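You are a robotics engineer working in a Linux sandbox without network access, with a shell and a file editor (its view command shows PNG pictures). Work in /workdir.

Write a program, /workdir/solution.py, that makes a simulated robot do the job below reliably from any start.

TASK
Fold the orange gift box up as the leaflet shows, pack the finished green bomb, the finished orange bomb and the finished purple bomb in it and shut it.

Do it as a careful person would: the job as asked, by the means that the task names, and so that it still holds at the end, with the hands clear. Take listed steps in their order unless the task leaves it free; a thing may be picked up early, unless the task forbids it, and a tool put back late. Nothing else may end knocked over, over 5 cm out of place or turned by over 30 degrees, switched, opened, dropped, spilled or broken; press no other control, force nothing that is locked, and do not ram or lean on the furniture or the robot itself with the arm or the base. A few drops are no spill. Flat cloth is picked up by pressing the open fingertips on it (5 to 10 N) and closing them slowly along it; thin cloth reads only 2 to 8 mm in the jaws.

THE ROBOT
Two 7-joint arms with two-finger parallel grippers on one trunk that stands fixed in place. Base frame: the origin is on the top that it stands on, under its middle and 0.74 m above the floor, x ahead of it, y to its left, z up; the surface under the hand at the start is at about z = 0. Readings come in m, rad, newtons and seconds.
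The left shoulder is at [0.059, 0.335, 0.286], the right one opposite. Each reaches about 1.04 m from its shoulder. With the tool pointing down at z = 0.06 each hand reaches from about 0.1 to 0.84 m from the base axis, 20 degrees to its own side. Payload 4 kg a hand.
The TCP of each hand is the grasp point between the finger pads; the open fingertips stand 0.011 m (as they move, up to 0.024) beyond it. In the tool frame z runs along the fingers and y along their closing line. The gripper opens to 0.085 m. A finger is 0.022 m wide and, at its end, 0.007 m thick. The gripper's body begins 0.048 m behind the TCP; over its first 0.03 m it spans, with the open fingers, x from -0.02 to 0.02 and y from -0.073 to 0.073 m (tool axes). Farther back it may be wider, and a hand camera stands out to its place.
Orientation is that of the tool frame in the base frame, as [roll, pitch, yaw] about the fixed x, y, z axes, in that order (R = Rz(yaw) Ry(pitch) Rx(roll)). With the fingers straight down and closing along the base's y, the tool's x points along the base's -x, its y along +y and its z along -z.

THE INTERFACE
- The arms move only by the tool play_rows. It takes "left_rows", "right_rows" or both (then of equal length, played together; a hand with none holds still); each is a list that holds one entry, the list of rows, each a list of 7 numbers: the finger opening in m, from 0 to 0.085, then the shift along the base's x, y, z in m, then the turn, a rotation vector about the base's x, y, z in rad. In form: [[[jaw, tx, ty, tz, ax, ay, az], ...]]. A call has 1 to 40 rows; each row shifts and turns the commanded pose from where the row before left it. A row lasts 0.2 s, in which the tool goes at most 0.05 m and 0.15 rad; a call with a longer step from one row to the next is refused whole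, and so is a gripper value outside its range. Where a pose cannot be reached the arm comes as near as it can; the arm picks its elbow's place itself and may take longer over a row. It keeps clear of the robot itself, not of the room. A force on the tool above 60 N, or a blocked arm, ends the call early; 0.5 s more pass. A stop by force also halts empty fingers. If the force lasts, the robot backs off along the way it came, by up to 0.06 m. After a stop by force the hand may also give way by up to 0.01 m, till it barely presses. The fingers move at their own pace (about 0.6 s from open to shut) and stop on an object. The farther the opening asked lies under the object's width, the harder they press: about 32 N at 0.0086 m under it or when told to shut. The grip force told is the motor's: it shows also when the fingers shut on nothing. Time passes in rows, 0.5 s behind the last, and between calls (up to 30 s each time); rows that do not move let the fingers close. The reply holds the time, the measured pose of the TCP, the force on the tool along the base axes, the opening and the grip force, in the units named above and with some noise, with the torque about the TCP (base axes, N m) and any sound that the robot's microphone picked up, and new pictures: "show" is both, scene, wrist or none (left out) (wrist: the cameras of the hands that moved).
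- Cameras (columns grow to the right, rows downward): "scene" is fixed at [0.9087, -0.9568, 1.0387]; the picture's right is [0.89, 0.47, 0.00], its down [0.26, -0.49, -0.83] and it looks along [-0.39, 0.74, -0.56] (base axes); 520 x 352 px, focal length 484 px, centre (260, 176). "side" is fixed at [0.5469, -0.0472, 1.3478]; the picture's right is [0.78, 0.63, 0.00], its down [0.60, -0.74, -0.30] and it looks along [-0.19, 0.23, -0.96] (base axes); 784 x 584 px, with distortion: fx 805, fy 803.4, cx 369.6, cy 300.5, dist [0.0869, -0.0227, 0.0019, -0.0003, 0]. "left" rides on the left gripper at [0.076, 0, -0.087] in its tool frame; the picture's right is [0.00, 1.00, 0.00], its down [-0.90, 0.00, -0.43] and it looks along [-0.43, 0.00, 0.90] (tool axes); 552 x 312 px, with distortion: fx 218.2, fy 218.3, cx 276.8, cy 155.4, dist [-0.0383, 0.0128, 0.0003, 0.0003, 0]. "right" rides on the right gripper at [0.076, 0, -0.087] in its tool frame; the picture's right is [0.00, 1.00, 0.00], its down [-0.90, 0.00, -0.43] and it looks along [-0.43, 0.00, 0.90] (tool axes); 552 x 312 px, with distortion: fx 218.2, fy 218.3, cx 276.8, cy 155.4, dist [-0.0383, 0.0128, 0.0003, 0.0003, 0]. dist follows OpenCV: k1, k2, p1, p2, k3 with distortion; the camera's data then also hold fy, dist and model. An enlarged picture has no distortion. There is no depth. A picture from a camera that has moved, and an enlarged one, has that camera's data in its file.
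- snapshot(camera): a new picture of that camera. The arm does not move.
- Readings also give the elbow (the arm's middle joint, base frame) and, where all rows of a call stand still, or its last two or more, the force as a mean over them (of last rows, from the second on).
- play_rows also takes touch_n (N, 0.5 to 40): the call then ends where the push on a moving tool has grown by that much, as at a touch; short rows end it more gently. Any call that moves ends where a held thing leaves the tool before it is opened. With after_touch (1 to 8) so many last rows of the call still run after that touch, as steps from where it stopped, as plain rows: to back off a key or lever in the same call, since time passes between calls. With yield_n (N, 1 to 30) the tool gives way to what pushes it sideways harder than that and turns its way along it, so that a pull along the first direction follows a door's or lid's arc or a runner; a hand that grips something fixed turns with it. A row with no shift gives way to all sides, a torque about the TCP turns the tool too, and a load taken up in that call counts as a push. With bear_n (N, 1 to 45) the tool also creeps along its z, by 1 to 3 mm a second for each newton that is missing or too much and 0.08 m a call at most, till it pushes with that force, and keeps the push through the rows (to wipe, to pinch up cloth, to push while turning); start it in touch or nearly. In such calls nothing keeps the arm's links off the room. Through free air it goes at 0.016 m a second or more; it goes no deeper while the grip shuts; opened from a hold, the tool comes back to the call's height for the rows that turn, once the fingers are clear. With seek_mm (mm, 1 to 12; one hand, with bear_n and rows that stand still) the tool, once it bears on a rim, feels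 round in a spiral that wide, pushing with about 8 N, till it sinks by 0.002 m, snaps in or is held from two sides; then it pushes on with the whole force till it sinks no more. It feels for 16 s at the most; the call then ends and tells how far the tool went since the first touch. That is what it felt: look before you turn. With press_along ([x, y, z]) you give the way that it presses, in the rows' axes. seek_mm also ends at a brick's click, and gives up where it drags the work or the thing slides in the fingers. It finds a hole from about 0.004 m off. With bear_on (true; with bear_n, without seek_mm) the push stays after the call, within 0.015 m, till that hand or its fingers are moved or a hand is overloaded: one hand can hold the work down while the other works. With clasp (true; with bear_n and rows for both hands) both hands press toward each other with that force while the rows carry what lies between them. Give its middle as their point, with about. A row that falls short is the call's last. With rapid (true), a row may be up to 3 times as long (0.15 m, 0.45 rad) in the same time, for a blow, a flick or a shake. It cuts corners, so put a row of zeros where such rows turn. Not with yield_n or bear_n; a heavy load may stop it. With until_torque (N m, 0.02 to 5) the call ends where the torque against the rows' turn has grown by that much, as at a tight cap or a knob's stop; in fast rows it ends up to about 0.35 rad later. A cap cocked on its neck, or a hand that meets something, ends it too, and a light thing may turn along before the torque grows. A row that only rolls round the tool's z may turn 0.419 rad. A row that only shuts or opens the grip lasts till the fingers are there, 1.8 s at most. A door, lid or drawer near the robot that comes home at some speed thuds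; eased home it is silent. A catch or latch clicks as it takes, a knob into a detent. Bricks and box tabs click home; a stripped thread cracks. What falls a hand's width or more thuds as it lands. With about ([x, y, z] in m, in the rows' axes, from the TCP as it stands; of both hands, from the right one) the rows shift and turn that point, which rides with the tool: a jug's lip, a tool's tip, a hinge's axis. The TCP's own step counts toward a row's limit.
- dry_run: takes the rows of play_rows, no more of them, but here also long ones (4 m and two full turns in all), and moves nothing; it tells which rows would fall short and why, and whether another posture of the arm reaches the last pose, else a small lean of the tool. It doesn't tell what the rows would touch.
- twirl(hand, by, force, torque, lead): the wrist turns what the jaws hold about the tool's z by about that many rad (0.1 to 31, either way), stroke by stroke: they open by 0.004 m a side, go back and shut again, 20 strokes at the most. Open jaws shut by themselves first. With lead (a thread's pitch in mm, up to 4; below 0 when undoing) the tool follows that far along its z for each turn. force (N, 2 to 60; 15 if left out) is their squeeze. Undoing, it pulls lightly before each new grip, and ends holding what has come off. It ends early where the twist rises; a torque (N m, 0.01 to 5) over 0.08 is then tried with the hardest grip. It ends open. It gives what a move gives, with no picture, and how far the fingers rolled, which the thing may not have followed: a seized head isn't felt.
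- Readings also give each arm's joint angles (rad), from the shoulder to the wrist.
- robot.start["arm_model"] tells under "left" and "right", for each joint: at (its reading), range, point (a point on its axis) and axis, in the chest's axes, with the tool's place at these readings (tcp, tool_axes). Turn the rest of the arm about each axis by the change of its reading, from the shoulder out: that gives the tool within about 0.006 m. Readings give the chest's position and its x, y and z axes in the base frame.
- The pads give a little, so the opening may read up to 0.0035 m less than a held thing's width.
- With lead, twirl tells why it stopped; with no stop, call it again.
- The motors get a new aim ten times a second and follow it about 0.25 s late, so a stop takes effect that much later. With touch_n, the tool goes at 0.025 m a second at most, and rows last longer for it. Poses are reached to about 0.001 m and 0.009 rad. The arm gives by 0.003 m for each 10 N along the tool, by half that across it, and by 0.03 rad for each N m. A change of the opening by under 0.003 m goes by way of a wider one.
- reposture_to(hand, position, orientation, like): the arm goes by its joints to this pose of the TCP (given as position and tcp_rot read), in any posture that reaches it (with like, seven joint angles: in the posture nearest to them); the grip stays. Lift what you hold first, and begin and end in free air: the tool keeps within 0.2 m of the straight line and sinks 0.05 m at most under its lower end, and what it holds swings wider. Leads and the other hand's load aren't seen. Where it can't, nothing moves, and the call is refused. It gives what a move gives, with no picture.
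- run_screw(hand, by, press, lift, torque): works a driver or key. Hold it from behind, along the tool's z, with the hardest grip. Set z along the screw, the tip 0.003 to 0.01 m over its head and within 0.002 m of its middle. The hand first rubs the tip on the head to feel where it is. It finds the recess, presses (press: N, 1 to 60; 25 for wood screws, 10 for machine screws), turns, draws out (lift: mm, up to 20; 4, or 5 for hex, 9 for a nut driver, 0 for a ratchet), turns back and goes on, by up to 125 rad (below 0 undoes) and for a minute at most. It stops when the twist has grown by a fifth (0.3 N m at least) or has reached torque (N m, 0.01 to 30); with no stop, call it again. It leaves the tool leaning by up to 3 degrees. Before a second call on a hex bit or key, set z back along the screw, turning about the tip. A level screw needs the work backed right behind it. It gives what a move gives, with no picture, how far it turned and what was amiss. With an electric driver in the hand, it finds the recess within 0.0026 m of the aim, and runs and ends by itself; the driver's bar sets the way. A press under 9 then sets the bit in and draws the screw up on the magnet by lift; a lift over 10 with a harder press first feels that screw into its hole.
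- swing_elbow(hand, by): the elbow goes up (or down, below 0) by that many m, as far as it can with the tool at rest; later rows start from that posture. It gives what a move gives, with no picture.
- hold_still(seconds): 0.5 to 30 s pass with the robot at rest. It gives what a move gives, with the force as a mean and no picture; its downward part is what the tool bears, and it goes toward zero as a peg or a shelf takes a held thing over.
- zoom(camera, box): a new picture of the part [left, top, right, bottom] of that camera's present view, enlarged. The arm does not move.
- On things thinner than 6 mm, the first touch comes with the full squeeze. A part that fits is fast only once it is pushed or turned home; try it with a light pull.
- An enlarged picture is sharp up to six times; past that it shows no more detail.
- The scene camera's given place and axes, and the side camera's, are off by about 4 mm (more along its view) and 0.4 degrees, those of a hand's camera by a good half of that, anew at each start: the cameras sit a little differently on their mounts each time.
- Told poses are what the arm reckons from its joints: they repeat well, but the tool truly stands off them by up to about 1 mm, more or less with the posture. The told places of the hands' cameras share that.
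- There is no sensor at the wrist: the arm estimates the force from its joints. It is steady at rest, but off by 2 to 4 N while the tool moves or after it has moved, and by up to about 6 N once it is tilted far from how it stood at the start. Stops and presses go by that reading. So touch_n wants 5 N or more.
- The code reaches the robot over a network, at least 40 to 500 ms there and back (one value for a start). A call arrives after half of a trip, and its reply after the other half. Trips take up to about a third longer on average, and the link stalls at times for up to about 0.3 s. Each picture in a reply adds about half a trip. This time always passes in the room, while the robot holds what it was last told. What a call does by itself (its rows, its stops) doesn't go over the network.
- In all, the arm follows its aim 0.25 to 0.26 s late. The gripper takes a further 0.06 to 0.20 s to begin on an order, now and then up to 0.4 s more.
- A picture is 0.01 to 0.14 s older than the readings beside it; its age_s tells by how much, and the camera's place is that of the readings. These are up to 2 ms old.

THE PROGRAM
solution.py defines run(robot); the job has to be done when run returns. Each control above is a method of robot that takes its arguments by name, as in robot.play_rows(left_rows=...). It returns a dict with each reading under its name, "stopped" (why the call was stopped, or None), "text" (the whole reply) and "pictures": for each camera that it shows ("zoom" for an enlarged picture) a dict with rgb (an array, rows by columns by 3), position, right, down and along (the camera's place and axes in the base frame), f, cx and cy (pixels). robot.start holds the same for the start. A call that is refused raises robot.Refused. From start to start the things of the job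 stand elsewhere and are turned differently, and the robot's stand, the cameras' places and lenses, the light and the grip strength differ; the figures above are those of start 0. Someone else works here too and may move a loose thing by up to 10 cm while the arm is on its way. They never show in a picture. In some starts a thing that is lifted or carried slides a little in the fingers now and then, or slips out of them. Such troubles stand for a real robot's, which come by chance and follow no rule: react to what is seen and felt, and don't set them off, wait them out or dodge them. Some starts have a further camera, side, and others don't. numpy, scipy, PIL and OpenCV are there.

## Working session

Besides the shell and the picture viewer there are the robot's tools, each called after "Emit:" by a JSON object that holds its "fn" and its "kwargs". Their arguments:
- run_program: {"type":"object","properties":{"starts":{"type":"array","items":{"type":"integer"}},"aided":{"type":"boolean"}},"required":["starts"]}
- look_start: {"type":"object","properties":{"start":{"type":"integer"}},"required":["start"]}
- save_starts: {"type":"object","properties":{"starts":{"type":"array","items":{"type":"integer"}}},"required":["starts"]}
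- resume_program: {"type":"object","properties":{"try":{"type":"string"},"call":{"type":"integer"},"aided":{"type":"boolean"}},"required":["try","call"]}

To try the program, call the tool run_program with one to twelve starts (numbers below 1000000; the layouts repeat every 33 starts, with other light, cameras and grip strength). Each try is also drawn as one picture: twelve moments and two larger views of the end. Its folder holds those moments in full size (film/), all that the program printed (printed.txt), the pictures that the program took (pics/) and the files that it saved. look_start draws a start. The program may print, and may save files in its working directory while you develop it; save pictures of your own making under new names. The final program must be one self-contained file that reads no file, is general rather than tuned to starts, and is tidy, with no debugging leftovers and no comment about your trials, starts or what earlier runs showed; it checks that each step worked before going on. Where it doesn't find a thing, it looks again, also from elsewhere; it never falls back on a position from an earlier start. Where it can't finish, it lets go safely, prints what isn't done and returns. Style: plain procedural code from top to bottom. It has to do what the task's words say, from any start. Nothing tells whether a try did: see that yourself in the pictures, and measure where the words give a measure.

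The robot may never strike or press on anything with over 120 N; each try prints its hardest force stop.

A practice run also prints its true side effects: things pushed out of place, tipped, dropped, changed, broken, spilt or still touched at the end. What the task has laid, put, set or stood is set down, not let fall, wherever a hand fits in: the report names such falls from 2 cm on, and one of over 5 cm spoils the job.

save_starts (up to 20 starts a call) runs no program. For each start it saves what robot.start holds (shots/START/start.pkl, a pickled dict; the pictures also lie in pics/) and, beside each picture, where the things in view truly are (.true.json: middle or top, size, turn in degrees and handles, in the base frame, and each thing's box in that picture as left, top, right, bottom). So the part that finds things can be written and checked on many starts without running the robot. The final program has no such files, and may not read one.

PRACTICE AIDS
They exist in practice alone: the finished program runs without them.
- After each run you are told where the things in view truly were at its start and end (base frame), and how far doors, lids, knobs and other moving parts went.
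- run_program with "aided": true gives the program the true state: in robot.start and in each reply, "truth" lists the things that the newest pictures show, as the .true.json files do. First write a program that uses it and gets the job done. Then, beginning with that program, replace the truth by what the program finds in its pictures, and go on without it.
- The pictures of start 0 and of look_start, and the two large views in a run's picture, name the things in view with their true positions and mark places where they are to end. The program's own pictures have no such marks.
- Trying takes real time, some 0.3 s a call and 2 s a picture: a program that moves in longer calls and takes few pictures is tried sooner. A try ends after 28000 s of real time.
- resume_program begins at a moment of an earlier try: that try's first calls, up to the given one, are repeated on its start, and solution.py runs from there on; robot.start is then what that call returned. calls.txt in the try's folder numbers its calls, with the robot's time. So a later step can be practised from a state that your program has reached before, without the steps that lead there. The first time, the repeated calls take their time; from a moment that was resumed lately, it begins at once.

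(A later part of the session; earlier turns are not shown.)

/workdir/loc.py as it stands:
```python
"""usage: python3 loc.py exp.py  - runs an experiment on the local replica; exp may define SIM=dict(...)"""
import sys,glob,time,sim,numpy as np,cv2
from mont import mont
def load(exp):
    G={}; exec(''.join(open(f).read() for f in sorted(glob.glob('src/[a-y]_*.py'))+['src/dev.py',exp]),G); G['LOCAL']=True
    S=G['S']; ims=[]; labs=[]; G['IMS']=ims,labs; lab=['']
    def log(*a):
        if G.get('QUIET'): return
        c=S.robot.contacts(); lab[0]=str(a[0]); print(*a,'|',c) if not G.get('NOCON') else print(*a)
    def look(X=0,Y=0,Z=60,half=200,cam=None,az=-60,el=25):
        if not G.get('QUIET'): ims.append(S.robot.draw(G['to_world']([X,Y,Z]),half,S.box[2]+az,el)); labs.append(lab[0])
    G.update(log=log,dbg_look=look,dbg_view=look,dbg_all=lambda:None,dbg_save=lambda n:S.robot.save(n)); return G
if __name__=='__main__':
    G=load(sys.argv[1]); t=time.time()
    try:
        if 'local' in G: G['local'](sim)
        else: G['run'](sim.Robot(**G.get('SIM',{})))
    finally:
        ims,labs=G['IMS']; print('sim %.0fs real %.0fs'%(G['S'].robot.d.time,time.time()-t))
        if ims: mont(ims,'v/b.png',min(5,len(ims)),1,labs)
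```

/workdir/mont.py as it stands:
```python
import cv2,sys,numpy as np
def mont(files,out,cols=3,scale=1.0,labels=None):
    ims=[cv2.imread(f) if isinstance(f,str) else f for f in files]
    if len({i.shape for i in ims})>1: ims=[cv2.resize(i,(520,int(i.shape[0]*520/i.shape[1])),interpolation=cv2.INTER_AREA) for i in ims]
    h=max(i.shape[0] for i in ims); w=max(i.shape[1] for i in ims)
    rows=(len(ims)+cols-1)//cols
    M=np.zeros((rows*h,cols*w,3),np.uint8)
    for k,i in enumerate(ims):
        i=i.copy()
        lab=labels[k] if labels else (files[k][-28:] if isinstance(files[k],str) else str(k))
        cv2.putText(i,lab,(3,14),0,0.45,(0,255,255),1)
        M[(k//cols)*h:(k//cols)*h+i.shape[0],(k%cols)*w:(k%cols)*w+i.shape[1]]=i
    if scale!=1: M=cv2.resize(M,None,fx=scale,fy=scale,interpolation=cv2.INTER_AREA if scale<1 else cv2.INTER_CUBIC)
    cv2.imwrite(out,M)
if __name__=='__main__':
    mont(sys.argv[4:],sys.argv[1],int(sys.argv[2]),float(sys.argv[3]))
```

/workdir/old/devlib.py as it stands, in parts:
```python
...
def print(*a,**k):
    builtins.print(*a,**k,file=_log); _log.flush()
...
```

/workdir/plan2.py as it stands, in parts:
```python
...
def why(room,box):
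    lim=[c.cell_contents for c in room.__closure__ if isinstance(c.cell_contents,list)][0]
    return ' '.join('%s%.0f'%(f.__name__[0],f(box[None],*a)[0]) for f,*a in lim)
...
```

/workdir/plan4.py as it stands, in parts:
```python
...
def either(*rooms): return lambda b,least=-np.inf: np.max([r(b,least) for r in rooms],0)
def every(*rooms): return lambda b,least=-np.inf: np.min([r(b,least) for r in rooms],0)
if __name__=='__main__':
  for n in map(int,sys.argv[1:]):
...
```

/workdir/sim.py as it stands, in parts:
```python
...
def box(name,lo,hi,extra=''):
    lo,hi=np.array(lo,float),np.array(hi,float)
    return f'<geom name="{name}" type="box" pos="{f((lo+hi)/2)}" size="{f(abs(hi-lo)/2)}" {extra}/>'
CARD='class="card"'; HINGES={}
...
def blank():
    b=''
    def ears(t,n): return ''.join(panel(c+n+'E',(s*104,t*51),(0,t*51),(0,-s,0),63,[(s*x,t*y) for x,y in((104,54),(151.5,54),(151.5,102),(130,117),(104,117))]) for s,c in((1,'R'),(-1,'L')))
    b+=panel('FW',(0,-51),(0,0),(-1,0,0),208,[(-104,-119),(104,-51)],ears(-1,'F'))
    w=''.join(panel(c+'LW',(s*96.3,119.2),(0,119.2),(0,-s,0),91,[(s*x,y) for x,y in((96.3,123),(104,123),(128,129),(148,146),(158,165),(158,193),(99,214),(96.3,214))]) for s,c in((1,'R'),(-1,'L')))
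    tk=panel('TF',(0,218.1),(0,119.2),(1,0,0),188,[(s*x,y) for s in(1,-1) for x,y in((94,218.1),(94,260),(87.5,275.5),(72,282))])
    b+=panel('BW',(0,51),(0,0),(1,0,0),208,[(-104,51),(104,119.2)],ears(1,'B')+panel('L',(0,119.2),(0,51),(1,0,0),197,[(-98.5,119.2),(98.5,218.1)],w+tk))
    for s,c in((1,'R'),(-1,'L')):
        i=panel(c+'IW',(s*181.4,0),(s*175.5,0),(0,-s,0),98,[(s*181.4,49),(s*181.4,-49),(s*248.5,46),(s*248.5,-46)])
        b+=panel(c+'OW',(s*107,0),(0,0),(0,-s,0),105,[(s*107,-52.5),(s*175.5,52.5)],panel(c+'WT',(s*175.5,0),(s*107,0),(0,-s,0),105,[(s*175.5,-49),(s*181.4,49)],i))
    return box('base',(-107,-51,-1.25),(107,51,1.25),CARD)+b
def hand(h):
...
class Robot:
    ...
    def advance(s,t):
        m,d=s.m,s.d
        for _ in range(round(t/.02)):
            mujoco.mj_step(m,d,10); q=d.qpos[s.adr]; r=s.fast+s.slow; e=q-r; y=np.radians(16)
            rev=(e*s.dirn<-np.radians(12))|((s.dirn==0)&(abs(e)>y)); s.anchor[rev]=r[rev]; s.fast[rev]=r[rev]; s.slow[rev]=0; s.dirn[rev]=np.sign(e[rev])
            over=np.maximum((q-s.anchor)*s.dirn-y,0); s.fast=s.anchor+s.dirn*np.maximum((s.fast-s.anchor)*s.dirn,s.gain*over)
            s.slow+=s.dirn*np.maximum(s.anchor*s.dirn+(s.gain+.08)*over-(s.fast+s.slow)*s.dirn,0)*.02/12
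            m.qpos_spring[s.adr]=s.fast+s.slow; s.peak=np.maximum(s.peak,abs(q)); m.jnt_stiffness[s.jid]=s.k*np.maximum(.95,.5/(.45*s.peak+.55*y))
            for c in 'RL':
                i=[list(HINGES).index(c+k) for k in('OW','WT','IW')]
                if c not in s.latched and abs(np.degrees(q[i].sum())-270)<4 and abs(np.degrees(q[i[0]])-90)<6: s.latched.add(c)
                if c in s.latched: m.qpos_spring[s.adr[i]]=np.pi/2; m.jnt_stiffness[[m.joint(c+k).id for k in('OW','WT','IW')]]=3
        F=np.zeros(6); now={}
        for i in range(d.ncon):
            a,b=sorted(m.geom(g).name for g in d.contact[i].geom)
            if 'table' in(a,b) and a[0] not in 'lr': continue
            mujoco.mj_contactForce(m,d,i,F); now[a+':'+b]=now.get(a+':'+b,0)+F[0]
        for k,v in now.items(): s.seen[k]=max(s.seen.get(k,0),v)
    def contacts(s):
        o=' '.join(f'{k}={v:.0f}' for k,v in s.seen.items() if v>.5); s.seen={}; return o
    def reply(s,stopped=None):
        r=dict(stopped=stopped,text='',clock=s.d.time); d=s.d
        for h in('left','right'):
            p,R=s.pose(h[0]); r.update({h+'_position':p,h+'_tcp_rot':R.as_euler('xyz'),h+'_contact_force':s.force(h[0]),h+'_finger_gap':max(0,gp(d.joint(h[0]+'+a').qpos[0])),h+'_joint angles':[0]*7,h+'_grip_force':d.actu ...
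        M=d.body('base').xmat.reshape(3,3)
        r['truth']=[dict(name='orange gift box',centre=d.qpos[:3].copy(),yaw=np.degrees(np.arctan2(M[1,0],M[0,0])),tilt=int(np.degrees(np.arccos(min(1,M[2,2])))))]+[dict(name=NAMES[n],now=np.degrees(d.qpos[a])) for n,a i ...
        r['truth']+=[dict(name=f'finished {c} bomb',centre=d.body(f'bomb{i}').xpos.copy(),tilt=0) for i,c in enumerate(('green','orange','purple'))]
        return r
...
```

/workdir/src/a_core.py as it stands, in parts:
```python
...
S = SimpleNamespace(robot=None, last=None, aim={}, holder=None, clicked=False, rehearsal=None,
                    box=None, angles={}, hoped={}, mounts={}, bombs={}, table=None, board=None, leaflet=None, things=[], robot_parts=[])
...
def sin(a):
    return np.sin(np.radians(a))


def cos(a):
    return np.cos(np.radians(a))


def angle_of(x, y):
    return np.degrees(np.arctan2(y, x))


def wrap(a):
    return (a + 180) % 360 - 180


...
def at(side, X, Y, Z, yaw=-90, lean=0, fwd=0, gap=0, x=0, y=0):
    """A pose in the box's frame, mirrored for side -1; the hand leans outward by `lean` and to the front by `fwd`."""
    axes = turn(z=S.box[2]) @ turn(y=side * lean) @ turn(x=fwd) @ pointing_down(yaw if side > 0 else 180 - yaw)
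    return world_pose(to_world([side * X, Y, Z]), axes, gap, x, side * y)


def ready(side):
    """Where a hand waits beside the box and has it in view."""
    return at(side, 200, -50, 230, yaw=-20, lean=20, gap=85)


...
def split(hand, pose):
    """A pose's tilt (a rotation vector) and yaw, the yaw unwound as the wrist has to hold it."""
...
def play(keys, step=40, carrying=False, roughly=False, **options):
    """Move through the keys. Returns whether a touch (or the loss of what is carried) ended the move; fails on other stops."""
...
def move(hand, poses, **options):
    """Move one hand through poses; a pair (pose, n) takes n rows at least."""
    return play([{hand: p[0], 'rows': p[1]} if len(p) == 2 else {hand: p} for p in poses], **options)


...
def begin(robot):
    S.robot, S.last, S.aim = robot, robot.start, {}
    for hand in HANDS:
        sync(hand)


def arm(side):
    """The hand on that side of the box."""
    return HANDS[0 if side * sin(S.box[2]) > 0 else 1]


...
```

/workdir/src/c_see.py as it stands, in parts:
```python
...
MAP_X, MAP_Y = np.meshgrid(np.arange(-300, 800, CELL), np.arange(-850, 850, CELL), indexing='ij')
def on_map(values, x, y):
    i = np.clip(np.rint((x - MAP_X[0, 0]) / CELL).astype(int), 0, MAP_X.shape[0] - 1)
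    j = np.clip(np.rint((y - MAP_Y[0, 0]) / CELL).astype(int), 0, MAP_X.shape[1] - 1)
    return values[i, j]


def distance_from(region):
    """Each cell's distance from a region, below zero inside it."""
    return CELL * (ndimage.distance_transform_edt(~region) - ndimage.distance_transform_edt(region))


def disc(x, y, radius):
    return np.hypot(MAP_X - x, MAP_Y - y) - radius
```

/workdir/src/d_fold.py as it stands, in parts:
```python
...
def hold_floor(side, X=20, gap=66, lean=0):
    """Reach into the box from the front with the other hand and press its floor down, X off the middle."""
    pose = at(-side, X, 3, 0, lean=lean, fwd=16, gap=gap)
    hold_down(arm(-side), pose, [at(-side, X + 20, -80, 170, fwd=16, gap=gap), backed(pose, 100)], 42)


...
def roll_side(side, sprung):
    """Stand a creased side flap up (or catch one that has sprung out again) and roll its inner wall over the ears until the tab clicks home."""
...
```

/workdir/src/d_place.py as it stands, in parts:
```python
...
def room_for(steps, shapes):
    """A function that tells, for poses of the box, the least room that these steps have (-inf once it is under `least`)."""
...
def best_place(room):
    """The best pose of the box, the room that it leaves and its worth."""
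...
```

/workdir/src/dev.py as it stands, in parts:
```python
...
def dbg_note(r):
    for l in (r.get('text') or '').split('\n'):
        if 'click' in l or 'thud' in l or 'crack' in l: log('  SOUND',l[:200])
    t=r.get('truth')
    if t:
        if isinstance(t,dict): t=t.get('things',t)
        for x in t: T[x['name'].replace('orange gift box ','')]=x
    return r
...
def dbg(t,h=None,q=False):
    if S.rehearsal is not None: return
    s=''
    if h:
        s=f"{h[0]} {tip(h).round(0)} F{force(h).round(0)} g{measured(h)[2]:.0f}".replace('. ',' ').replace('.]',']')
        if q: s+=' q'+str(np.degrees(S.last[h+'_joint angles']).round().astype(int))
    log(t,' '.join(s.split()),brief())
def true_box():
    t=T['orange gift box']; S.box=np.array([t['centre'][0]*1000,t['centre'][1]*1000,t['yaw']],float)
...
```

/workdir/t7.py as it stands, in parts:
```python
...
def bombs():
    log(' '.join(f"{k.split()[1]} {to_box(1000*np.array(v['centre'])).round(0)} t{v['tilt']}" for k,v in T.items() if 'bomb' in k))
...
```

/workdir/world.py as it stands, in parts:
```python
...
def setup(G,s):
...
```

```bash
cd /workdir && python3 - <<'E'
s=open('sim.py').read()
s=s.replace("[(s*181.4,49),(s*181.4,-49),(s*248.5,46),(s*248.5,-46)])","[(s*181.4,49),(s*181.4,-49),(s*248.5,46),(s*248.5,-46)],box(c+'tab',(s*67.1,-10,-1.25),(s*69.6,10,1.25),CARD))")
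s=s.replace("return box('base',(-107,-51,-1.25),(107,51,1.25),CARD)+b","return box('base',(-99.7,-51,-1.25),(99.7,51,1.25),CARD)+''.join(box(f'base{s}{t}',(s*99.7,t*11,-1.25),(s*107,t*51,1.25),CARD) for s in(1,-1) for t in(1,-1))+b")
s=s.replace("if c not in s.latched and abs(np.degrees(q[i].sum())-270)<4 and abs(np.degrees(q[i[0]])-90)<6: s.latched.add(c)","if c not in s.latched and abs(np.degrees(q[i].sum())-270)<3 and abs(np.degrees(q[i[0]])-90)<6 and np.degrees(q[i[1]])>82: s.latched.add(c); s.click=True")
s=s.replace("r=dict(stopped=stopped,text='',clock=s.d.time); d=s.d","r=dict(stopped=stopped,text='heard: click'*getattr(s,'click',False),clock=s.d.time); d=s.d; s.click=False")
open('sim.py','w').write(s)
E
cat > l3.py <<'E'
exec(open('watch.py').read())
def local(sim):
  for err in((0,0),(2,0),(-2,0)):
    begin(sim.Robot(box=(380,-190,90),rest=dict(BW=88,FW=90,RBE=93,LBE=93,RFE=93,LFE=93,ROW=12,RWT=5))); dbg_note(S.last); true_box(); ONLY[:]='ROW RWT RIW RBE'.split(); S.box[1]+=err[0]
    play([{arm(s):ready(s) for s in(1,-1)}]); hold_floor(1,36,16,4); S.robot.contacts(); roll_side(1,False); dbg('done',arm(-1)); print()
E
python3 loc.py l3.py 2>&1 | cut -c1-330
```

```text
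hold r [-37 1 6] F[ 0 0 39] g15 [380 -190 90] RBE=93 ROW=12 RWT=5 | base:r+pad=39
edge l [125 -10 115] F[ 1 -0 -0] g0 [380 -190 90] RBE=93 RIW=22 ROW=70 RWT=20 | base:r+pad=39 Rtab:l+fol=29
rolled l [102 -10 34] F[-5 -0 -3] g13 [380 -190 90] RBE=89 RIW=100 ROW=89 RWT=73 | base:r+pad=39 Rtab:l+fol=1 RIW:l+fol=2 RIW:l+pad=6 RFE:ROW=1 RBE:ROW=1 ROW:l-pad=2 RBE:RIW=5 RFE:RIW=3 Rtab:base=1
pressed l [101 -10 71] F[-1 1 14] g0 [380 -190 90] RBE=91 RIW=70 ROW=53 RWT=48 | Rtab:base=27 base:r+pad=40 RFE:RIW=3 RBE:ROW=2 RBE:RIW=16 ROW:l-pad=34 RIW:l+pad=34 RWT:l-pad=3
  STOP the force passed its limit  | base:r+pad=39 RBE:RIW=38 RIW:l+pad=21 Rtab:l+pad=21 RFE:RIW=37 RIW:l-pad=25
sim 33s real 4s
Traceback (most recent call last):
  File "/workdir/loc.py", line 16, in <module>
    if 'local' in G: G['local'](sim)
                     ~~~~~~~~~~^^^^^
  File "<string>", line 1668, in local
  File "<string>", line 955, in roll_side
  File "<string>", line 191, in move
  File "<string>", line 184, in play
Failed: the force passed its limit
```

```bash
cd /workdir && cat > l3.py <<'E'
exec(open('watch.py').read())
import sys,os
def roll2(side,V):
    def rolling(roll, out=0, up=0):
        d = np.interp(roll, [0, 90, 150, 180], [42, 44, 44, V['d']])
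        X = 107 - 5.9 * sin(roll / 2) - d * sin(roll) + 1.25 * cos(roll)
        Z = 69.75 + 5.9 * cos(roll / 2) + d * cos(roll) + 1.25 * sin(roll)
        lean = np.interp(roll, [0, 30, 80, 145, V['l0']], [0, 0, 28, 8, 0])
        corner = np.interp(roll + lean, [0, 45, 70, 90, 110], [13, 11, 7, 4, 0])
        gap = np.interp(roll, [0, 40, 80], [0, 70, 76]) if roll <= 80 else (108.5 + np.interp(roll, [80, 120], [10, 0]) - X) / cos(lean)
        return at(side, X + out, -10, Z + up, lean=lean, gap=gap, y=gap / 2 + corner)
    hand, S.clicked = arm(side), False
    move(hand, [at(side, 270, -10, 130), at(side, 270, -10, 10)] + [at(side, 107 + 137 * cos(a), -10, max(137 * sin(a) - 22, 6), y=13) for a in range(8, 89, 4)])
    move(hand, [rolling(a) for a in range(10, 81, 10)])
    for rolls in (range(90, 121, 10), range(130, 151, 5), range(155, V['end']+1, 5)):
        move(hand, [rolling(a) for a in rolls]); dbg('r%d'%rolls[-1],hand)
    for Z in V['Z']:
        move(hand, [(at(side, 104, -10, Z, gap=14), 3), (at(side, 104, -10, Z), 6)]); dbg('pinch',hand)
        move(hand, [(at(side, 104, -10, Z - 9), 5)]); dbg('down', hand)
        if S.clicked: break
    move(hand, [(at(side, 104, -10, Z, gap=20), 3), at(side, 104, -10, 86, gap=20),(at(side, 102, -10, 82), 3)]); dbg('above',hand)
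    move(hand, [(at(side, 102, -10, 66), 8)]); dbg('pressed', hand)
def local(sim):
  for mu,gain in((.5,.55),(.7,.55),(.4,.62),(.4,.45)):
    begin(sim.Robot(box=(380,-190,90),mu=mu,gain=gain,rest=dict(BW=88,FW=90,RBE=93,LBE=93,RFE=93,LFE=93,ROW=12,RWT=5))); dbg_note(S.last); true_box(); ONLY[:]='ROW RWT RIW'.split()
    play([{arm(s):ready(s) for s in(1,-1)}]); hold_floor(1,36,16,4); S.robot.contacts(); roll2(1,dict(d=35,l0=175,end=180,Z=(35,24,14))); print()
E
python3 loc.py l3.py 2>&1 | grep -v "^r1[25]0\|^hold" | cut -c1-250
```

```text
r180 l [102 -10 34] F[-5 -0 -3] g13 [380 -190 90] RIW=100 ROW=89 RWT=73 | base:r+pad=39 RFE:RIW=3 RBE:ROW=1 RBE:RIW=5 ROW:l-pad=2 RIW:l+pad=6 Rtab:base=1
pinch l [105 -10 34] F[ 2 0 -1] g7 [380 -190 90] RIW=113 ROW=90 RWT=67 | Rtab:base=27 base:r+pad=39 RFE:RIW=3 RBE:RIW=3 ROW:l-pad=34 RIW:l+pad=34 RWT:l+pad=21
  SOUND heard: click | base:r+pad=39 RFE:RIW=12 RBE:RIW=8 ROW:l-pad=66 RWT:l+pad=18 RIW:l+pad=68 Rtab:base=23
down l [104 -10 31] F[ 0 0 14] g8 [380 -190 90] RIW=90 ROW=90 RWT=90 | 
above l [102 -10 82] F[-0 0 -0] g0 [380 -190 90] RIW=90 ROW=90 RWT=90 | base:r+pad=39 ROW:l-pad=9 RIW:l+pad=9
pressed l [102 -10 71] F[-0 -0 13] g0 [380 -190 90] RIW=90 ROW=90 RWT=90 | base:r+pad=39 RWT:l+pad=6 RWT:l-pad=7

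r180 l [102 -10 34] F[-4 -0 -2] g12 [380 -190 90] RIW=102 ROW=89 RWT=71 | base:r+pad=39 RFE:RIW=3 RBE:ROW=1 RBE:RIW=6 ROW:l-pad=2 RIW:l+pad=5
pinch l [104 -10 34] F[-1 -0 -1] g7 [380 -190 90] RIW=113 ROW=90 RWT=67 | Rtab:base=23 base:r+pad=39 RFE:RIW=3 RBE:RIW=3 ROW:l-pad=32 RIW:l+pad=36 RWT:l+pad=1
  SOUND heard: click | base:r+pad=39 RFE:RIW=3 RBE:RIW=7 ROW:l-pad=66 RWT:l+pad=21 RIW:l+pad=61 Rtab:base=22
down l [104 -10 31] F[ 0 -0 14] g8 [380 -190 90] RIW=90 ROW=90 RWT=90 | 
above l [102 -10 82] F[-0 0 -0] g0 [380 -190 90] RIW=90 ROW=90 RWT=90 | base:r+pad=39 ROW:l-pad=10 RIW:l+pad=10
pressed l [102 -10 71] F[-0 -0 13] g0 [380 -190 90] RIW=90 ROW=90 RWT=90 | base:r+pad=39 RWT:l+pad=6 RWT:l-pad=7

r180 l [102 -10 34] F[-5 -0 -2] g13 [380 -191 90] RIW=100 ROW=89 RWT=73 | base:r+pad=39 RFE:RIW=3 RBE:ROW=1 RBE:RIW=4 ROW:l-pad=1 RIW:l+pad=6 Rtab:base=2
pinch l [104 -10 34] F[ 1 0 -1] g7 [380 -191 90] RIW=111 ROW=90 RWT=69 | Rtab:base=27 base:r+pad=39 RFE:RIW=3 RBE:RIW=2 ROW:l-pad=29 RIW:l+pad=29 RWT:l+pad=11
down l [104 -10 31] F[ 0 -0 14] g8 [380 -191 90] RIW=100 ROW=90 RWT=81 | base:r+pad=39 RFE:RIW=10 RBE:RIW=6 ROW:l-pad=57 RWT:l+pad=16 RIW:l+pad=54
pinch l [104 -10 24] F[ 0 -0 0] g7 [380 -190 90] RIW=112 ROW=90 RWT=69 | base:r+pad=39 RBE:ROW=1 RIW:l+pad=34 Rtab:base=29 RFE:RIW=6 RBE:RIW=8 ROW:l-pad=31
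down l [104 -10 23] F[ 0 -0 22] g7 [380 -190 90] RIW=106 ROW=90 RWT=74 | base:r+pad=39 RFE:RIW=7 RBE:ROW=1 RBE:RIW=6 ROW:l-pad=33 RIW:l+pad=35 FW:RIW=1
pinch l [104 -10 14] F[ 0 -0 0] g7 [380 -190 90] RIW=110 ROW=90 RWT=70 | base:r+pad=39 FW:RIW=1 RFE:RIW=8 RBE:ROW=1 RBE:RIW=8 Rtab:base=15 ROW:l-pad=59 RIW:l+pad=55
down l [104 -10 13] F[ 0 0 22] g7 [380 -190 90] RIW=107 ROW=90 RWT=74 | base:r+pad=39 RFE:ROW=1 RFE:RIW=10 RBE:ROW=1 RBE:RIW=10 ROW:l-pad=33 RIW:l+pad=36
above l [102 -10 82] F[-0 0 -0] g0 [380 -190 90] RIW=109 ROW=90 RWT=69 | base:r+pad=39 RFE:RIW=2 RBE:RIW=2 RIW:l+pad=7 Rtab:base=10 ROW:l-pad=5
pressed l [102 -10 73] F[-0 0 17] g0 [380 -191 90] RIW=105 ROW=89 RWT=71 | Rtab:base=15 base:r+pad=39 RFE:RIW=2 RBE:RIW=1 RWT:l+pad=6 RWT:l-pad=15

r180 l [102 -10 34] F[-6 -0 -3] g13 [380 -191 90] RIW=98 ROW=89 RWT=74 | base:r+pad=39 RFE:RIW=3 RBE:ROW=2 RBE:RIW=5 ROW:l-pad=2 RIW:l+pad=7 Rtab:base=1
pinch l [104 -10 34] F[-0 0 -1] g7 [380 -191 90] RIW=112 ROW=90 RWT=67 | Rtab:base=29 base:r+pad=39 RFE:RIW=4 RBE:RIW=3 ROW:l-pad=31 RIW:l+pad=32 RWT:l+pad=7
  SOUND heard: click | Rtab:base=25 base:r+pad=40 RFE:RIW=4 RBE:RIW=4 ROW:l-pad=61 RWT:l+pad=19 RIW:l+pad=58
down l [104 -10 32] F[-0 -0 15] g8 [380 -191 90] RIW=90 ROW=90 RWT=91 | 
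above l [102 -10 82] F[-0 0 -0] g0 [380 -191 90] RIW=90 ROW=90 RWT=90 | base:r+pad=39 ROW:l-pad=9 RIW:l+pad=9
pressed l [102 -10 71] F[-0 -0 13] g0 [380 -190 90] RIW=90 ROW=90 RWT=90 | base:r+pad=39 RWT:l+pad=6 RWT:l-pad=7

sim 33s real 17s
```

```bash
cd /workdir && grep -E " 5[4-9][0-9]\." runs/060_start97/calls.txt | tr '\n' ';'; grep -B4 -A2 "STOP stopped in row 2" runs/060_start97/log.txt | cut -c1-420; for n in 86 89 69; do echo == $n; grep -E "rolled|pressed|click|FAILED|STOP" runs/060_start$n/log.txt | sed -E 's/ (LBE|LFE|RBE|RFE|TF|L|LW|RW)=-?[0-9]+//g' | cut -c1-200 | head -6; done; grep -h "^hold" runs/060_start*/log.txt | awk '{print $0}' | grep -oE "F\[[^]]*\]" | sort | uniq -c | sort -k1nr | head -5
```

```text
182 543.3 s play_rows;183 543.3 s snapshot;184 543.5 s snapshot;185 544.8 s play_rows;186 544.9 s snapshot;187 545.0 s snapshot;188 549.4 s play_rows;189 551.3 s play_rows;190 553.1 s play_rows;191 553.2 s snapshot;192 561.0 s play_rows;193 564.5 s play_rows;194 565.8 s play_rows;195 567.4 s play_rows;196 568.5 s play_rows;197 569.5 s play_rows;198 574.8 s play_rows;199 579.7 s play_rows;200 582.2 s reposture_to;201 586.7 s reposture_to;202 590.2 s play_rows;203 590.3 s snapshot;204 590.4 s snapshot;205 597.3 s play_rows;206 597.4 s snapshot;207 597.5 s snapshot;  #58 look 0.93 t=545 err[0.4 0.5 0.5] 
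hold l [36 1 5] F[11 3 43] g17 [285 -196 109] BW=89 FW=90 LBE=90 LFE=95 LOW=12 LWT=4 RBE=90 RFE=93 TF=-2
  #59 look 0.96 t=553 err[1.1 0.2 0.5] 
edge r [-129 -10 114] F[-0 2 0] g0 [286 -197 109] BW=89 FW=90 LBE=90 LFE=95 LIW=6 LOW=80 LWT=10 RBE=90 RFE=93 TF=-2
  STOP stopped in row 2 (left hand): the force on the tool passed its limit at 60 N (the readings are from after the stop); the commanded pose is now the measured one 
FAILED rolling a side wall: stopped in row 2 (left hand): the force on the tool passed its limit at 60 N (the readings are from after the stop); the commanded pose is now the measured one  [287 -199 109] BW=89 FW=89 LBE=89 LFE=89 LIW=72 LOW=89 LWT=93 RBE=90 RFE=93 TF=-2
  SOUND heard: thud, thud
== 86
rolled r [-102 -10 33] F[-4 -1 -7] g18 [337 -212 92] BW=88 FW=90 LIW=68 LOW=89 LWT=96
pressed r [-99 -10 72] F[ 0 3 15] g0 [338 -212 92] BW=88 FW=90 LIW=55 LOW=53 LWT=61
pressed r [-103 -10 66] F[1 1 0] g0 [338 -213 92] BW=88 FW=90 LIW=49 LOW=28 LWT=75
pressed r [-102 -11 67] F[-0 -1 0] g0 [339 -214 91] BW=88 FW=88 LIW=49 LOW=18 LWT=59
rolled r [-105 -9 36] F[-1 -1 1] g9 [341 -218 92] BW=87 FW=88 LIW=71 LOW=17 LWT=84
pressed r [-103 -9 67] F[-1 -0 1] g0 [341 -219 92] BW=87 FW=88 LIW=49 LOW=23 LWT=59
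== 89
rolled l [105 -11 34] F[ 1 -1 -3] g15 [400 152 88] BW=87 FW=90 RIW=85 ROW=89 RWT=84
pressed l [102 -11 72] F[-1 2 15] g0 [400 152 88] BW=87 FW=90 RIW=57 ROW=51 RWT=60
pressed l [100 -10 65] F[ 0 -0 3] g35 [402 153 88] BW=87 FW=88 RIW=19 ROW=39 RWT=73
pressed l [100 -10 64] F[1 1 2] g0 [402 154 88] BW=87 FW=87 RIW=14 ROW=12 RWT=63
rolled l [103 -11 33] F[0 1 1] g10 [405 157 88] BW=88 FW=87 RIW=14 ROW=12 RWT=63
pressed l [102 -11 64] F[-0 1 2] g0 [406 157 88] BW=88 FW=87 RIW=14 ROW=12 RWT=63
== 69
rolled r [-106 -9 34] F[ 1 -1 -4] g16 [375 -176 92] BW=88 FW=90 LIW=84 LOW=89 LWT=84
pressed r [-103 -8 72] F[ 0 5 14] g0 [375 -177 92] BW=88 FW=90 LIW=61 LOW=51 LWT=57
pressed r [-101 -10 66] F[-1 1 4] g0 [376 -178 92] BW=87 FW=89 LIW=54 LOW=31 LWT=70
pressed r [-101 -10 65] F[-1 -1 1] g0 [376 -178 92] BW=87 FW=88 LIW=43 LOW=17 LWT=57
rolled r [-104 -10 35] F[1 0 2] g8 [379 -181 92] BW=88 FW=88 LIW=71 LOW=16 LWT=86
pressed r [-102 -10 66] F[-0 0 1] g0 [379 -181 92] BW=88 FW=88 LIW=43 LOW=21 LWT=57
      4 F[14 8 42]
      3 F[10 7 42]
      3 F[12 5 36]
      3 F[12 7 42]
      3 F[13 8 42]
```

```bash
cd /workdir && cat > plan5.py <<'E'
from plan4 import *
def put(B):
    X,Y=MAP_X,MAP_Y; w=B['purple']-B['green']; a=angle_of(*w[:2]); cx,cy=B['orange'][:2]
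    S.things[:2]=[(np.min([disc(*p[:2],30) for p in B.values()],0),74),(distance_from((abs((X-cx)*cos(a)+(Y-cy)*sin(a))<140)&(abs(-(X-cx)*sin(a)+(Y-cy)*cos(a))<60)),13)]
if __name__=='__main__':
  for n in map(int,sys.argv[1:]):
    setup(G,n); S.angles={}; print('layout',n,S.box.round(),[p[:2].round() for p in S.bombs.values()])
    R={}
    for side in (1,-1):
        R['crease',side]=room_for([(hold_back_wall,side),(crease_front_wall,side,6),(crease_back_wall,side)],[{}, {'back': 25}])
        R['front',side]=room_for([(hold_side_flap,side),(fold_front_wall,side,158)],[{'back':90}])
        R['back',side]=room_for([(hold_side_flap,side),(stand_back_wall,side),(fold_back_wall,side,159)],[{'back': 25}, {'back': 60}, {'back': 155, 'lid': -10}])
    ks=('back','crease','front'); room=every(*[either(R[k,1],R[k,-1]) for k in ks])
    w=S.bombs['purple']-S.bombs['green']; a0=angle_of(*w[:2])
    for a,d in [(0,0)]+[(a0+k*90,d) for k in range(4) for d in(40,90,140)]:
        if d and (cos(a-45)<-.3 if n not in(18,30) else sin(a)>.3): continue
        B={c:p+[d*cos(a),d*sin(a),0] for c,p in S.bombs.items()}; put(B)
        b,m,_=best_place(room)
        print('  %4.0f %3d'%(wrap(a),d),'on table %.0f'%min(on_map(S.table,*p[:2]) for p in B.values()),b,'m%.0f'%m,' | '.join(f'{k}{s} {why(R[k,s],b)}' for k in ks for s in [max((1,-1),key=lambda s:R[k,s](b[None])[0])]),flush=True)
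E
(python3 plan5.py 25 28 18 > o1.txt &  python3 plan5.py 14 29 30 > o2.txt; wait); cat o1.txt o2.txt
```

```text
layout 25 [168. -54.  68.] [array([414.,  87.]), array([395., 175.]), array([375., 263.])]
     0   0 on table 139 [230. -46. 155.] m-3 back1 t-1 c1 a78 b-3 a174 b113 | crease1 t77 c1 a12 b6 a41 b114 | front1 t-1 c1 a29 b6 a174 b113
   102  40 on table 124 [240. -26. 159.] m4 back1 t4 c8 a78 b4 a161 b121 | crease-1 t83 c8 a83 b10 a105 b4 | front1 t4 c8 a20 b15 a161 b121
   102  90 on table 99 [250. -20. 162.] m6 back1 t6 c35 a82 b8 a149 b156 | crease-1 t83 c35 a85 b21 a94 b6 | front1 t6 c35 a18 b9 a149 b156
   102 140 on table 74 [270.   0. 168.] m11 back1 t12 c51 a87 b11 a123 b167 | crease-1 t86 c51 a88 b42 a63 b14 | front1 t12 c51 a12 b11 a123 b167
    12  40 on table 113 [240. -26. 159.] m4 back1 t4 c7 a78 b4 a161 b81 | crease-1 t83 c7 a83 b10 a105 b32 | front1 t4 c7 a20 b15 a161 b81
    12  90 on table 71 [270.   0. 168.] m11 back1 t12 c11 a87 b11 a123 b40 | crease-1 t86 c11 a88 b42 a63 b40 | front1 t12 c11 a12 b11 a123 b40
    12 140 on table 28 [270.   0. 168.] m11 back1 t12 c52 a87 b11 a123 b40 | crease-1 t86 c52 a88 b42 a63 b84 | front1 t12 c52 a12 b11 a123 b40
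layout 28 [ 175. -195.   59.] [array([312., 305.]), array([380., 246.]), array([449., 188.])]
     0   0 on table 144 [265.  -6. 165.] m12 back1 t12 c46 a81 b13 a134 b116 | crease-1 t88 c46 a85 b35 a77 b17 | front1 t12 c46 a16 b18 a134 b116
   -40  40 on table 141 [265.  -6. 165.] m12 back1 t12 c45 a81 b13 a134 b84 | crease-1 t88 c45 a85 b35 a77 b17 | front1 t12 c45 a16 b18 a134 b84
   -40  90 on table 102 [265.  -6. 165.] m12 back1 t12 c45 a81 b13 a134 b60 | crease-1 t88 c45 a85 b35 a77 b17 | front1 t12 c45 a16 b18 a134 b60
   -40 140 on table 51 [265.  -6. 165.] m12 back1 t12 c45 a81 b13 a134 b55 | crease-1 t88 c45 a85 b35 a77 b17 | front1 t12 c45 a16 b18 a134 b55
    50  40 on table 105 [390. -40.  45.] m17 back-1 t29 c18 a133 b33 a17 b23 | crease-1 t40 c18 a136 b52 a37 b64 | front-1 t29 c18 a133 b33 a37 b64
    50  90 on table 54 [410. -14.  42.] m26 back-1 t26 c29 a107 b40 a37 b29 | crease-1 t40 c26 a151 b64 a47 b80 | front-1 t26 c29 a107 b40 a47 b80
    50 140 on table 6 [405. -14.  45.] m28 back-1 t38 c31 a125 b37 a28 b29 | crease-1 t46 c31 a142 b110 a49 b80 | front-1 t38 c31 a125 b37 a49 b80
   140  40 on table 147 [265.  -6. 165.] m12 back1 t12 c56 a81 b13 a134 b148 | crease-1 t88 c56 a85 b35 a77 b17 | front1 t12 c56 a16 b18 a134 b148
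   140  90 on table 153 [265.  -6. 165.] m12 back1 t12 c63 a81 b13 a134 b185 | crease-1 t88 c63 a85 b35 a77 b17 | front1 t12 c71 a16 b18 a134 b185
   140 140 on table 156 [ 410.   60. -142.] m26 back1 t66 c32 a28 b65 a103 b128 | crease1 t26 c32 a100 b36 a128 b189 | front1 t66 c32 a100 b40 a103 b128
layout 18 [138.  99. -89.] [array([ 263., -218.]), array([ 241., -305.]), array([ 219., -392.])]
     0   0 on table 108 [315. 308. -72.] m25 back-1 t195 c25 a94 b28 a60 b102 | crease1 t195 c25 a55 b35 a89 b163 | front1 t115 c80 a88 b26 a73 b142
  -104  40 on table 72 [315. 308. -72.] m25 back-1 t195 c25 a94 b28 a60 b102 | crease1 t195 c25 a55 b35 a89 b163 | front1 t115 c80 a88 b26 a73 b142
  -104  90 on table 24 [315. 308. -72.] m25 back-1 t195 c25 a94 b28 a60 b102 | crease1 t195 c25 a55 b35 a89 b163 | front1 t115 c80 a88 b26 a73 b142
  -104 140 on table -28 [315. 308. -72.] m25 back-1 t195 c25 a94 b28 a60 b102 | crease1 t195 c25 a55 b35 a89 b163 | front1 t115 c80 a88 b26 a73 b142
   -14  40 on table 100 [315. 308. -72.] m25 back-1 t195 c25 a94 b28 a60 b102 | crease1 t195 c25 a55 b35 a89 b163 | front1 t115 c80 a88 b26 a73 b142
   -14  90 on table 88 [315. 308. -72.] m25 back-1 t195 c25 a94 b28 a60 b102 | crease1 t195 c25 a55 b35 a89 b163 | front1 t115 c80 a88 b26 a73 b142
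   -14 140 on table 76 [315. 308. -72.] m25 back-1 t195 c25 a94 b28 a60 b102 | crease1 t195 c25 a55 b35 a89 b163 | front1 t115 c80 a88 b26 a73 b142
   166  40 on table 120 [315. 308. -72.] m25 back-1 t195 c25 a94 b28 a60 b102 | crease1 t195 c25 a55 b35 a89 b163 | front1 t115 c80 a88 b26 a73 b142
   166  90 on table 132 [315. 308. -72.] m25 back-1 t195 c25 a94 b28 a60 b102 | crease1 t195 c25 a55 b35 a89 b163 | front1 t115 c80 a88 b26 a73 b142
   166 140 on table 144 [315. 308. -72.] m25 back-1 t195 c25 a94 b28 a60 b102 | crease1 t195 c25 a55 b35 a89 b163 | front1 t115 c80 a88 b26 a73 b142
layout 14 [ 204. -101.   58.] [array([392., 200.]), array([451., 131.]), array([509.,  63.])]
     0   0 on table 59 [250. -20. 162.] m8 back1 t12 c21 a82 b8 a149 b40 | crease-1 t88 c21 a85 b21 a94 b17 | front1 t12 c21 a18 b9 a149 b40
   -50  40 on table 20 [250. -20. 162.] m8 back1 t12 c21 a82 b8 a149 b40 | crease-1 t88 c21 a85 b21 a94 b17 | front1 t12 c21 a18 b9 a149 b40
   -50  90 on table -34 [250. -20. 162.] m8 back1 t12 c21 a82 b8 a149 b35 | crease-1 t88 c21 a85 b21 a94 b24 | front1 t12 c21 a18 b9 a149 b35
   -50 140 on table -82 [285. 300. -72.] m14 back-1 t111 c14 a81 b39 a36 b75 | crease1 t100 c15 a73 b26 a59 b161 | front1 t63 c15 a105 b19 a52 b115
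    40  40 on table 57 [265.  -6. 165.] m12 back1 t12 c36 a81 b13 a134 b40 | crease-1 t88 c36 a85 b35 a77 b26 | front1 t12 c36 a16 b18 a134 b40
    40  90 on table 54 [265.  -6. 165.] m12 back1 t12 c63 a81 b13 a134 b84 | crease-1 t88 c63 a85 b35 a77 b63 | front1 t12 c71 a16 b18 a134 b84
    40 140 on table 34 [305.   0.  12.] m27 back-1 t32 c38 a94 b35 a80 b28 | crease1 t83 c38 a34 b150 a82 b73 | front-1 t32 c38 a94 b35 a27 b36
   130  40 on table 99 [250. -20. 162.] m8 back1 t12 c21 a82 b8 a149 b40 | crease-1 t88 c21 a85 b21 a94 b17 | front1 t12 c21 a18 b9 a149 b40
   130  90 on table 147 [250. -12. 162.] m8 back1 t18 c15 a77 b8 a148 b75 | crease-1 t94 c15 a84 b16 a93 b17 | front1 t18 c15 a15 b16 a148 b75
   130 140 on table 164 [265.  -6. 165.] m11 back1 t12 c11 a81 b13 a134 b114 | crease-1 t88 c11 a85 b35 a77 b14 | front1 t12 c11 a16 b18 a134 b114
layout 29 [ 231. -112.   67.] [array([323., 290.]), array([380., 220.]), array([437., 151.])]
     0   0 on table 161 [260.  -8. 165.] m9 back1 t15 c9 a83 b9 a136 b89 | crease-1 t91 c9 a87 b31 a80 b14 | front1 t15 c9 a15 b13 a136 b89
   -51  40 on table 133 [250. -20. 162.] m8 back1 t12 c21 a82 b8 a149 b69 | crease-1 t88 c21 a85 b21 a94 b17 | front1 t12 c21 a18 b9 a149 b69
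   -51  90 on table 82 [250. -20. 162.] m8 back1 t12 c21 a82 b8 a149 b40 | crease-1 t88 c21 a85 b21 a94 b17 | front1 t12 c21 a18 b9 a149 b40
   -51 140 on table 34 [250. -20. 162.] m8 back1 t12 c21 a82 b8 a149 b40 | crease-1 t88 c21 a85 b21 a94 b17 | front1 t12 c21 a18 b9 a149 b40
    39  40 on table 124 [265.  -6. 165.] m12 back1 t12 c42 a81 b13 a134 b102 | crease-1 t88 c42 a85 b35 a77 b30 | front1 t12 c42 a16 b18 a134 b102
    39  90 on table 74 [285.   0.  12.] m18 back-1 t46 c38 a111 b40 a83 b21 | crease1 t97 c18 a51 b157 a86 b55 | front-1 t46 c40 a111 b40 a19 b22
    39 140 on table 23 [305.   6.  15.] m27 back-1 t40 c57 a106 b48 a73 b27 | crease1 t91 c49 a45 b169 a78 b70 | front-1 t40 c59 a106 b48 a33 b45
   129  40 on table 158 [265.  -6. 165.] m12 back1 t12 c18 a81 b13 a134 b129 | crease-1 t88 c18 a85 b35 a77 b14 | front1 t12 c18 a16 b18 a134 b129
   129  90 on table 156 [265.  -6. 165.] m12 back1 t12 c47 a81 b13 a134 b170 | crease-1 t88 c47 a85 b35 a77 b14 | front1 t12 c47 a16 b18 a134 b170
   129 140 on table 147 [ 405.   52. -142.] m23 back1 t63 c24 a24 b65 a107 b104 | crease1 t23 c24 a94 b36 a129 b182 | front1 t63 c24 a94 b31 a107 b104
layout 30 [141.  80. -81.] [array([ 270., -258.]), array([ 249., -346.]), array([ 229., -433.])]
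     0   0 on table 88 [ 180.  100. -112.] m-1 back1 t191 c23 a11 b2 a-1 b79 | crease1 t191 c3 a46 b2 a49 b105 | front1 t191 c108 a46 b-0 a-1 b79
  -103  40 on table 52 [ 180.  100. -112.] m-1 back1 t191 c23 a11 b2 a-1 b79 | crease1 t191 c3 a46 b2 a49 b105 | front1 t191 c131 a46 b-0 a-1 b79
  -103  90 on table -4 [ 180.  100. -112.] m-1 back1 t191 c23 a11 b2 a-1 b79 | crease1 t191 c3 a46 b2 a49 b105 | front1 t191 c149 a46 b-0 a-1 b79
  -103 140 on table -52 [285. -52. 152.] m3 back1 t259 c3 a62 b5 a156 b12 | crease1 t259 c3 a40 b48 a80 b116 | front1 t259 c3 a54 b48 a156 b12
   -13  40 on table 80 [ 180.  100. -112.] m-1 back1 t191 c23 a11 b2 a-1 b79 | crease1 t191 c3 a46 b2 a49 b105 | front1 t191 c144 a46 b-0 a-1 b79
   -13  90 on table 68 [235. -46. 152.] m0 back1 t211 c11 a66 b0 a178 b19 | crease1 t211 c3 a18 b22 a36 b43 | front1 t211 c34 a34 b22 a178 b19
   -13 140 on table 56 [280. -52. 152.] m4 back1 t255 c7 a63 b4 a159 b12 | crease1 t255 c7 a38 b42 a75 b43 | front1 t255 c7 a53 b42 a159 b12
   167  40 on table 100 [ 180.  100. -112.] m-1 back1 t191 c23 a11 b2 a-1 b79 | crease1 t191 c3 a46 b2 a49 b105 | front1 t191 c75 a46 b-0 a-1 b79
   167  90 on table 108 [ 405. -308.  -82.] m14 back1 t115 c19 a72 b157 a30 b28 | crease-1 t115 c19 a168 b182 a18 b14 | front-1 t35 c19 a174 b185 a20 b17
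   167 140 on table 120 [ 400. -292.  -82.] m24 back1 t131 c31 a80 b156 a29 b29 | crease-1 t131 c27 a162 b167 a25 b24 | front-1 t51 c43 a177 b227 a25 b28
```

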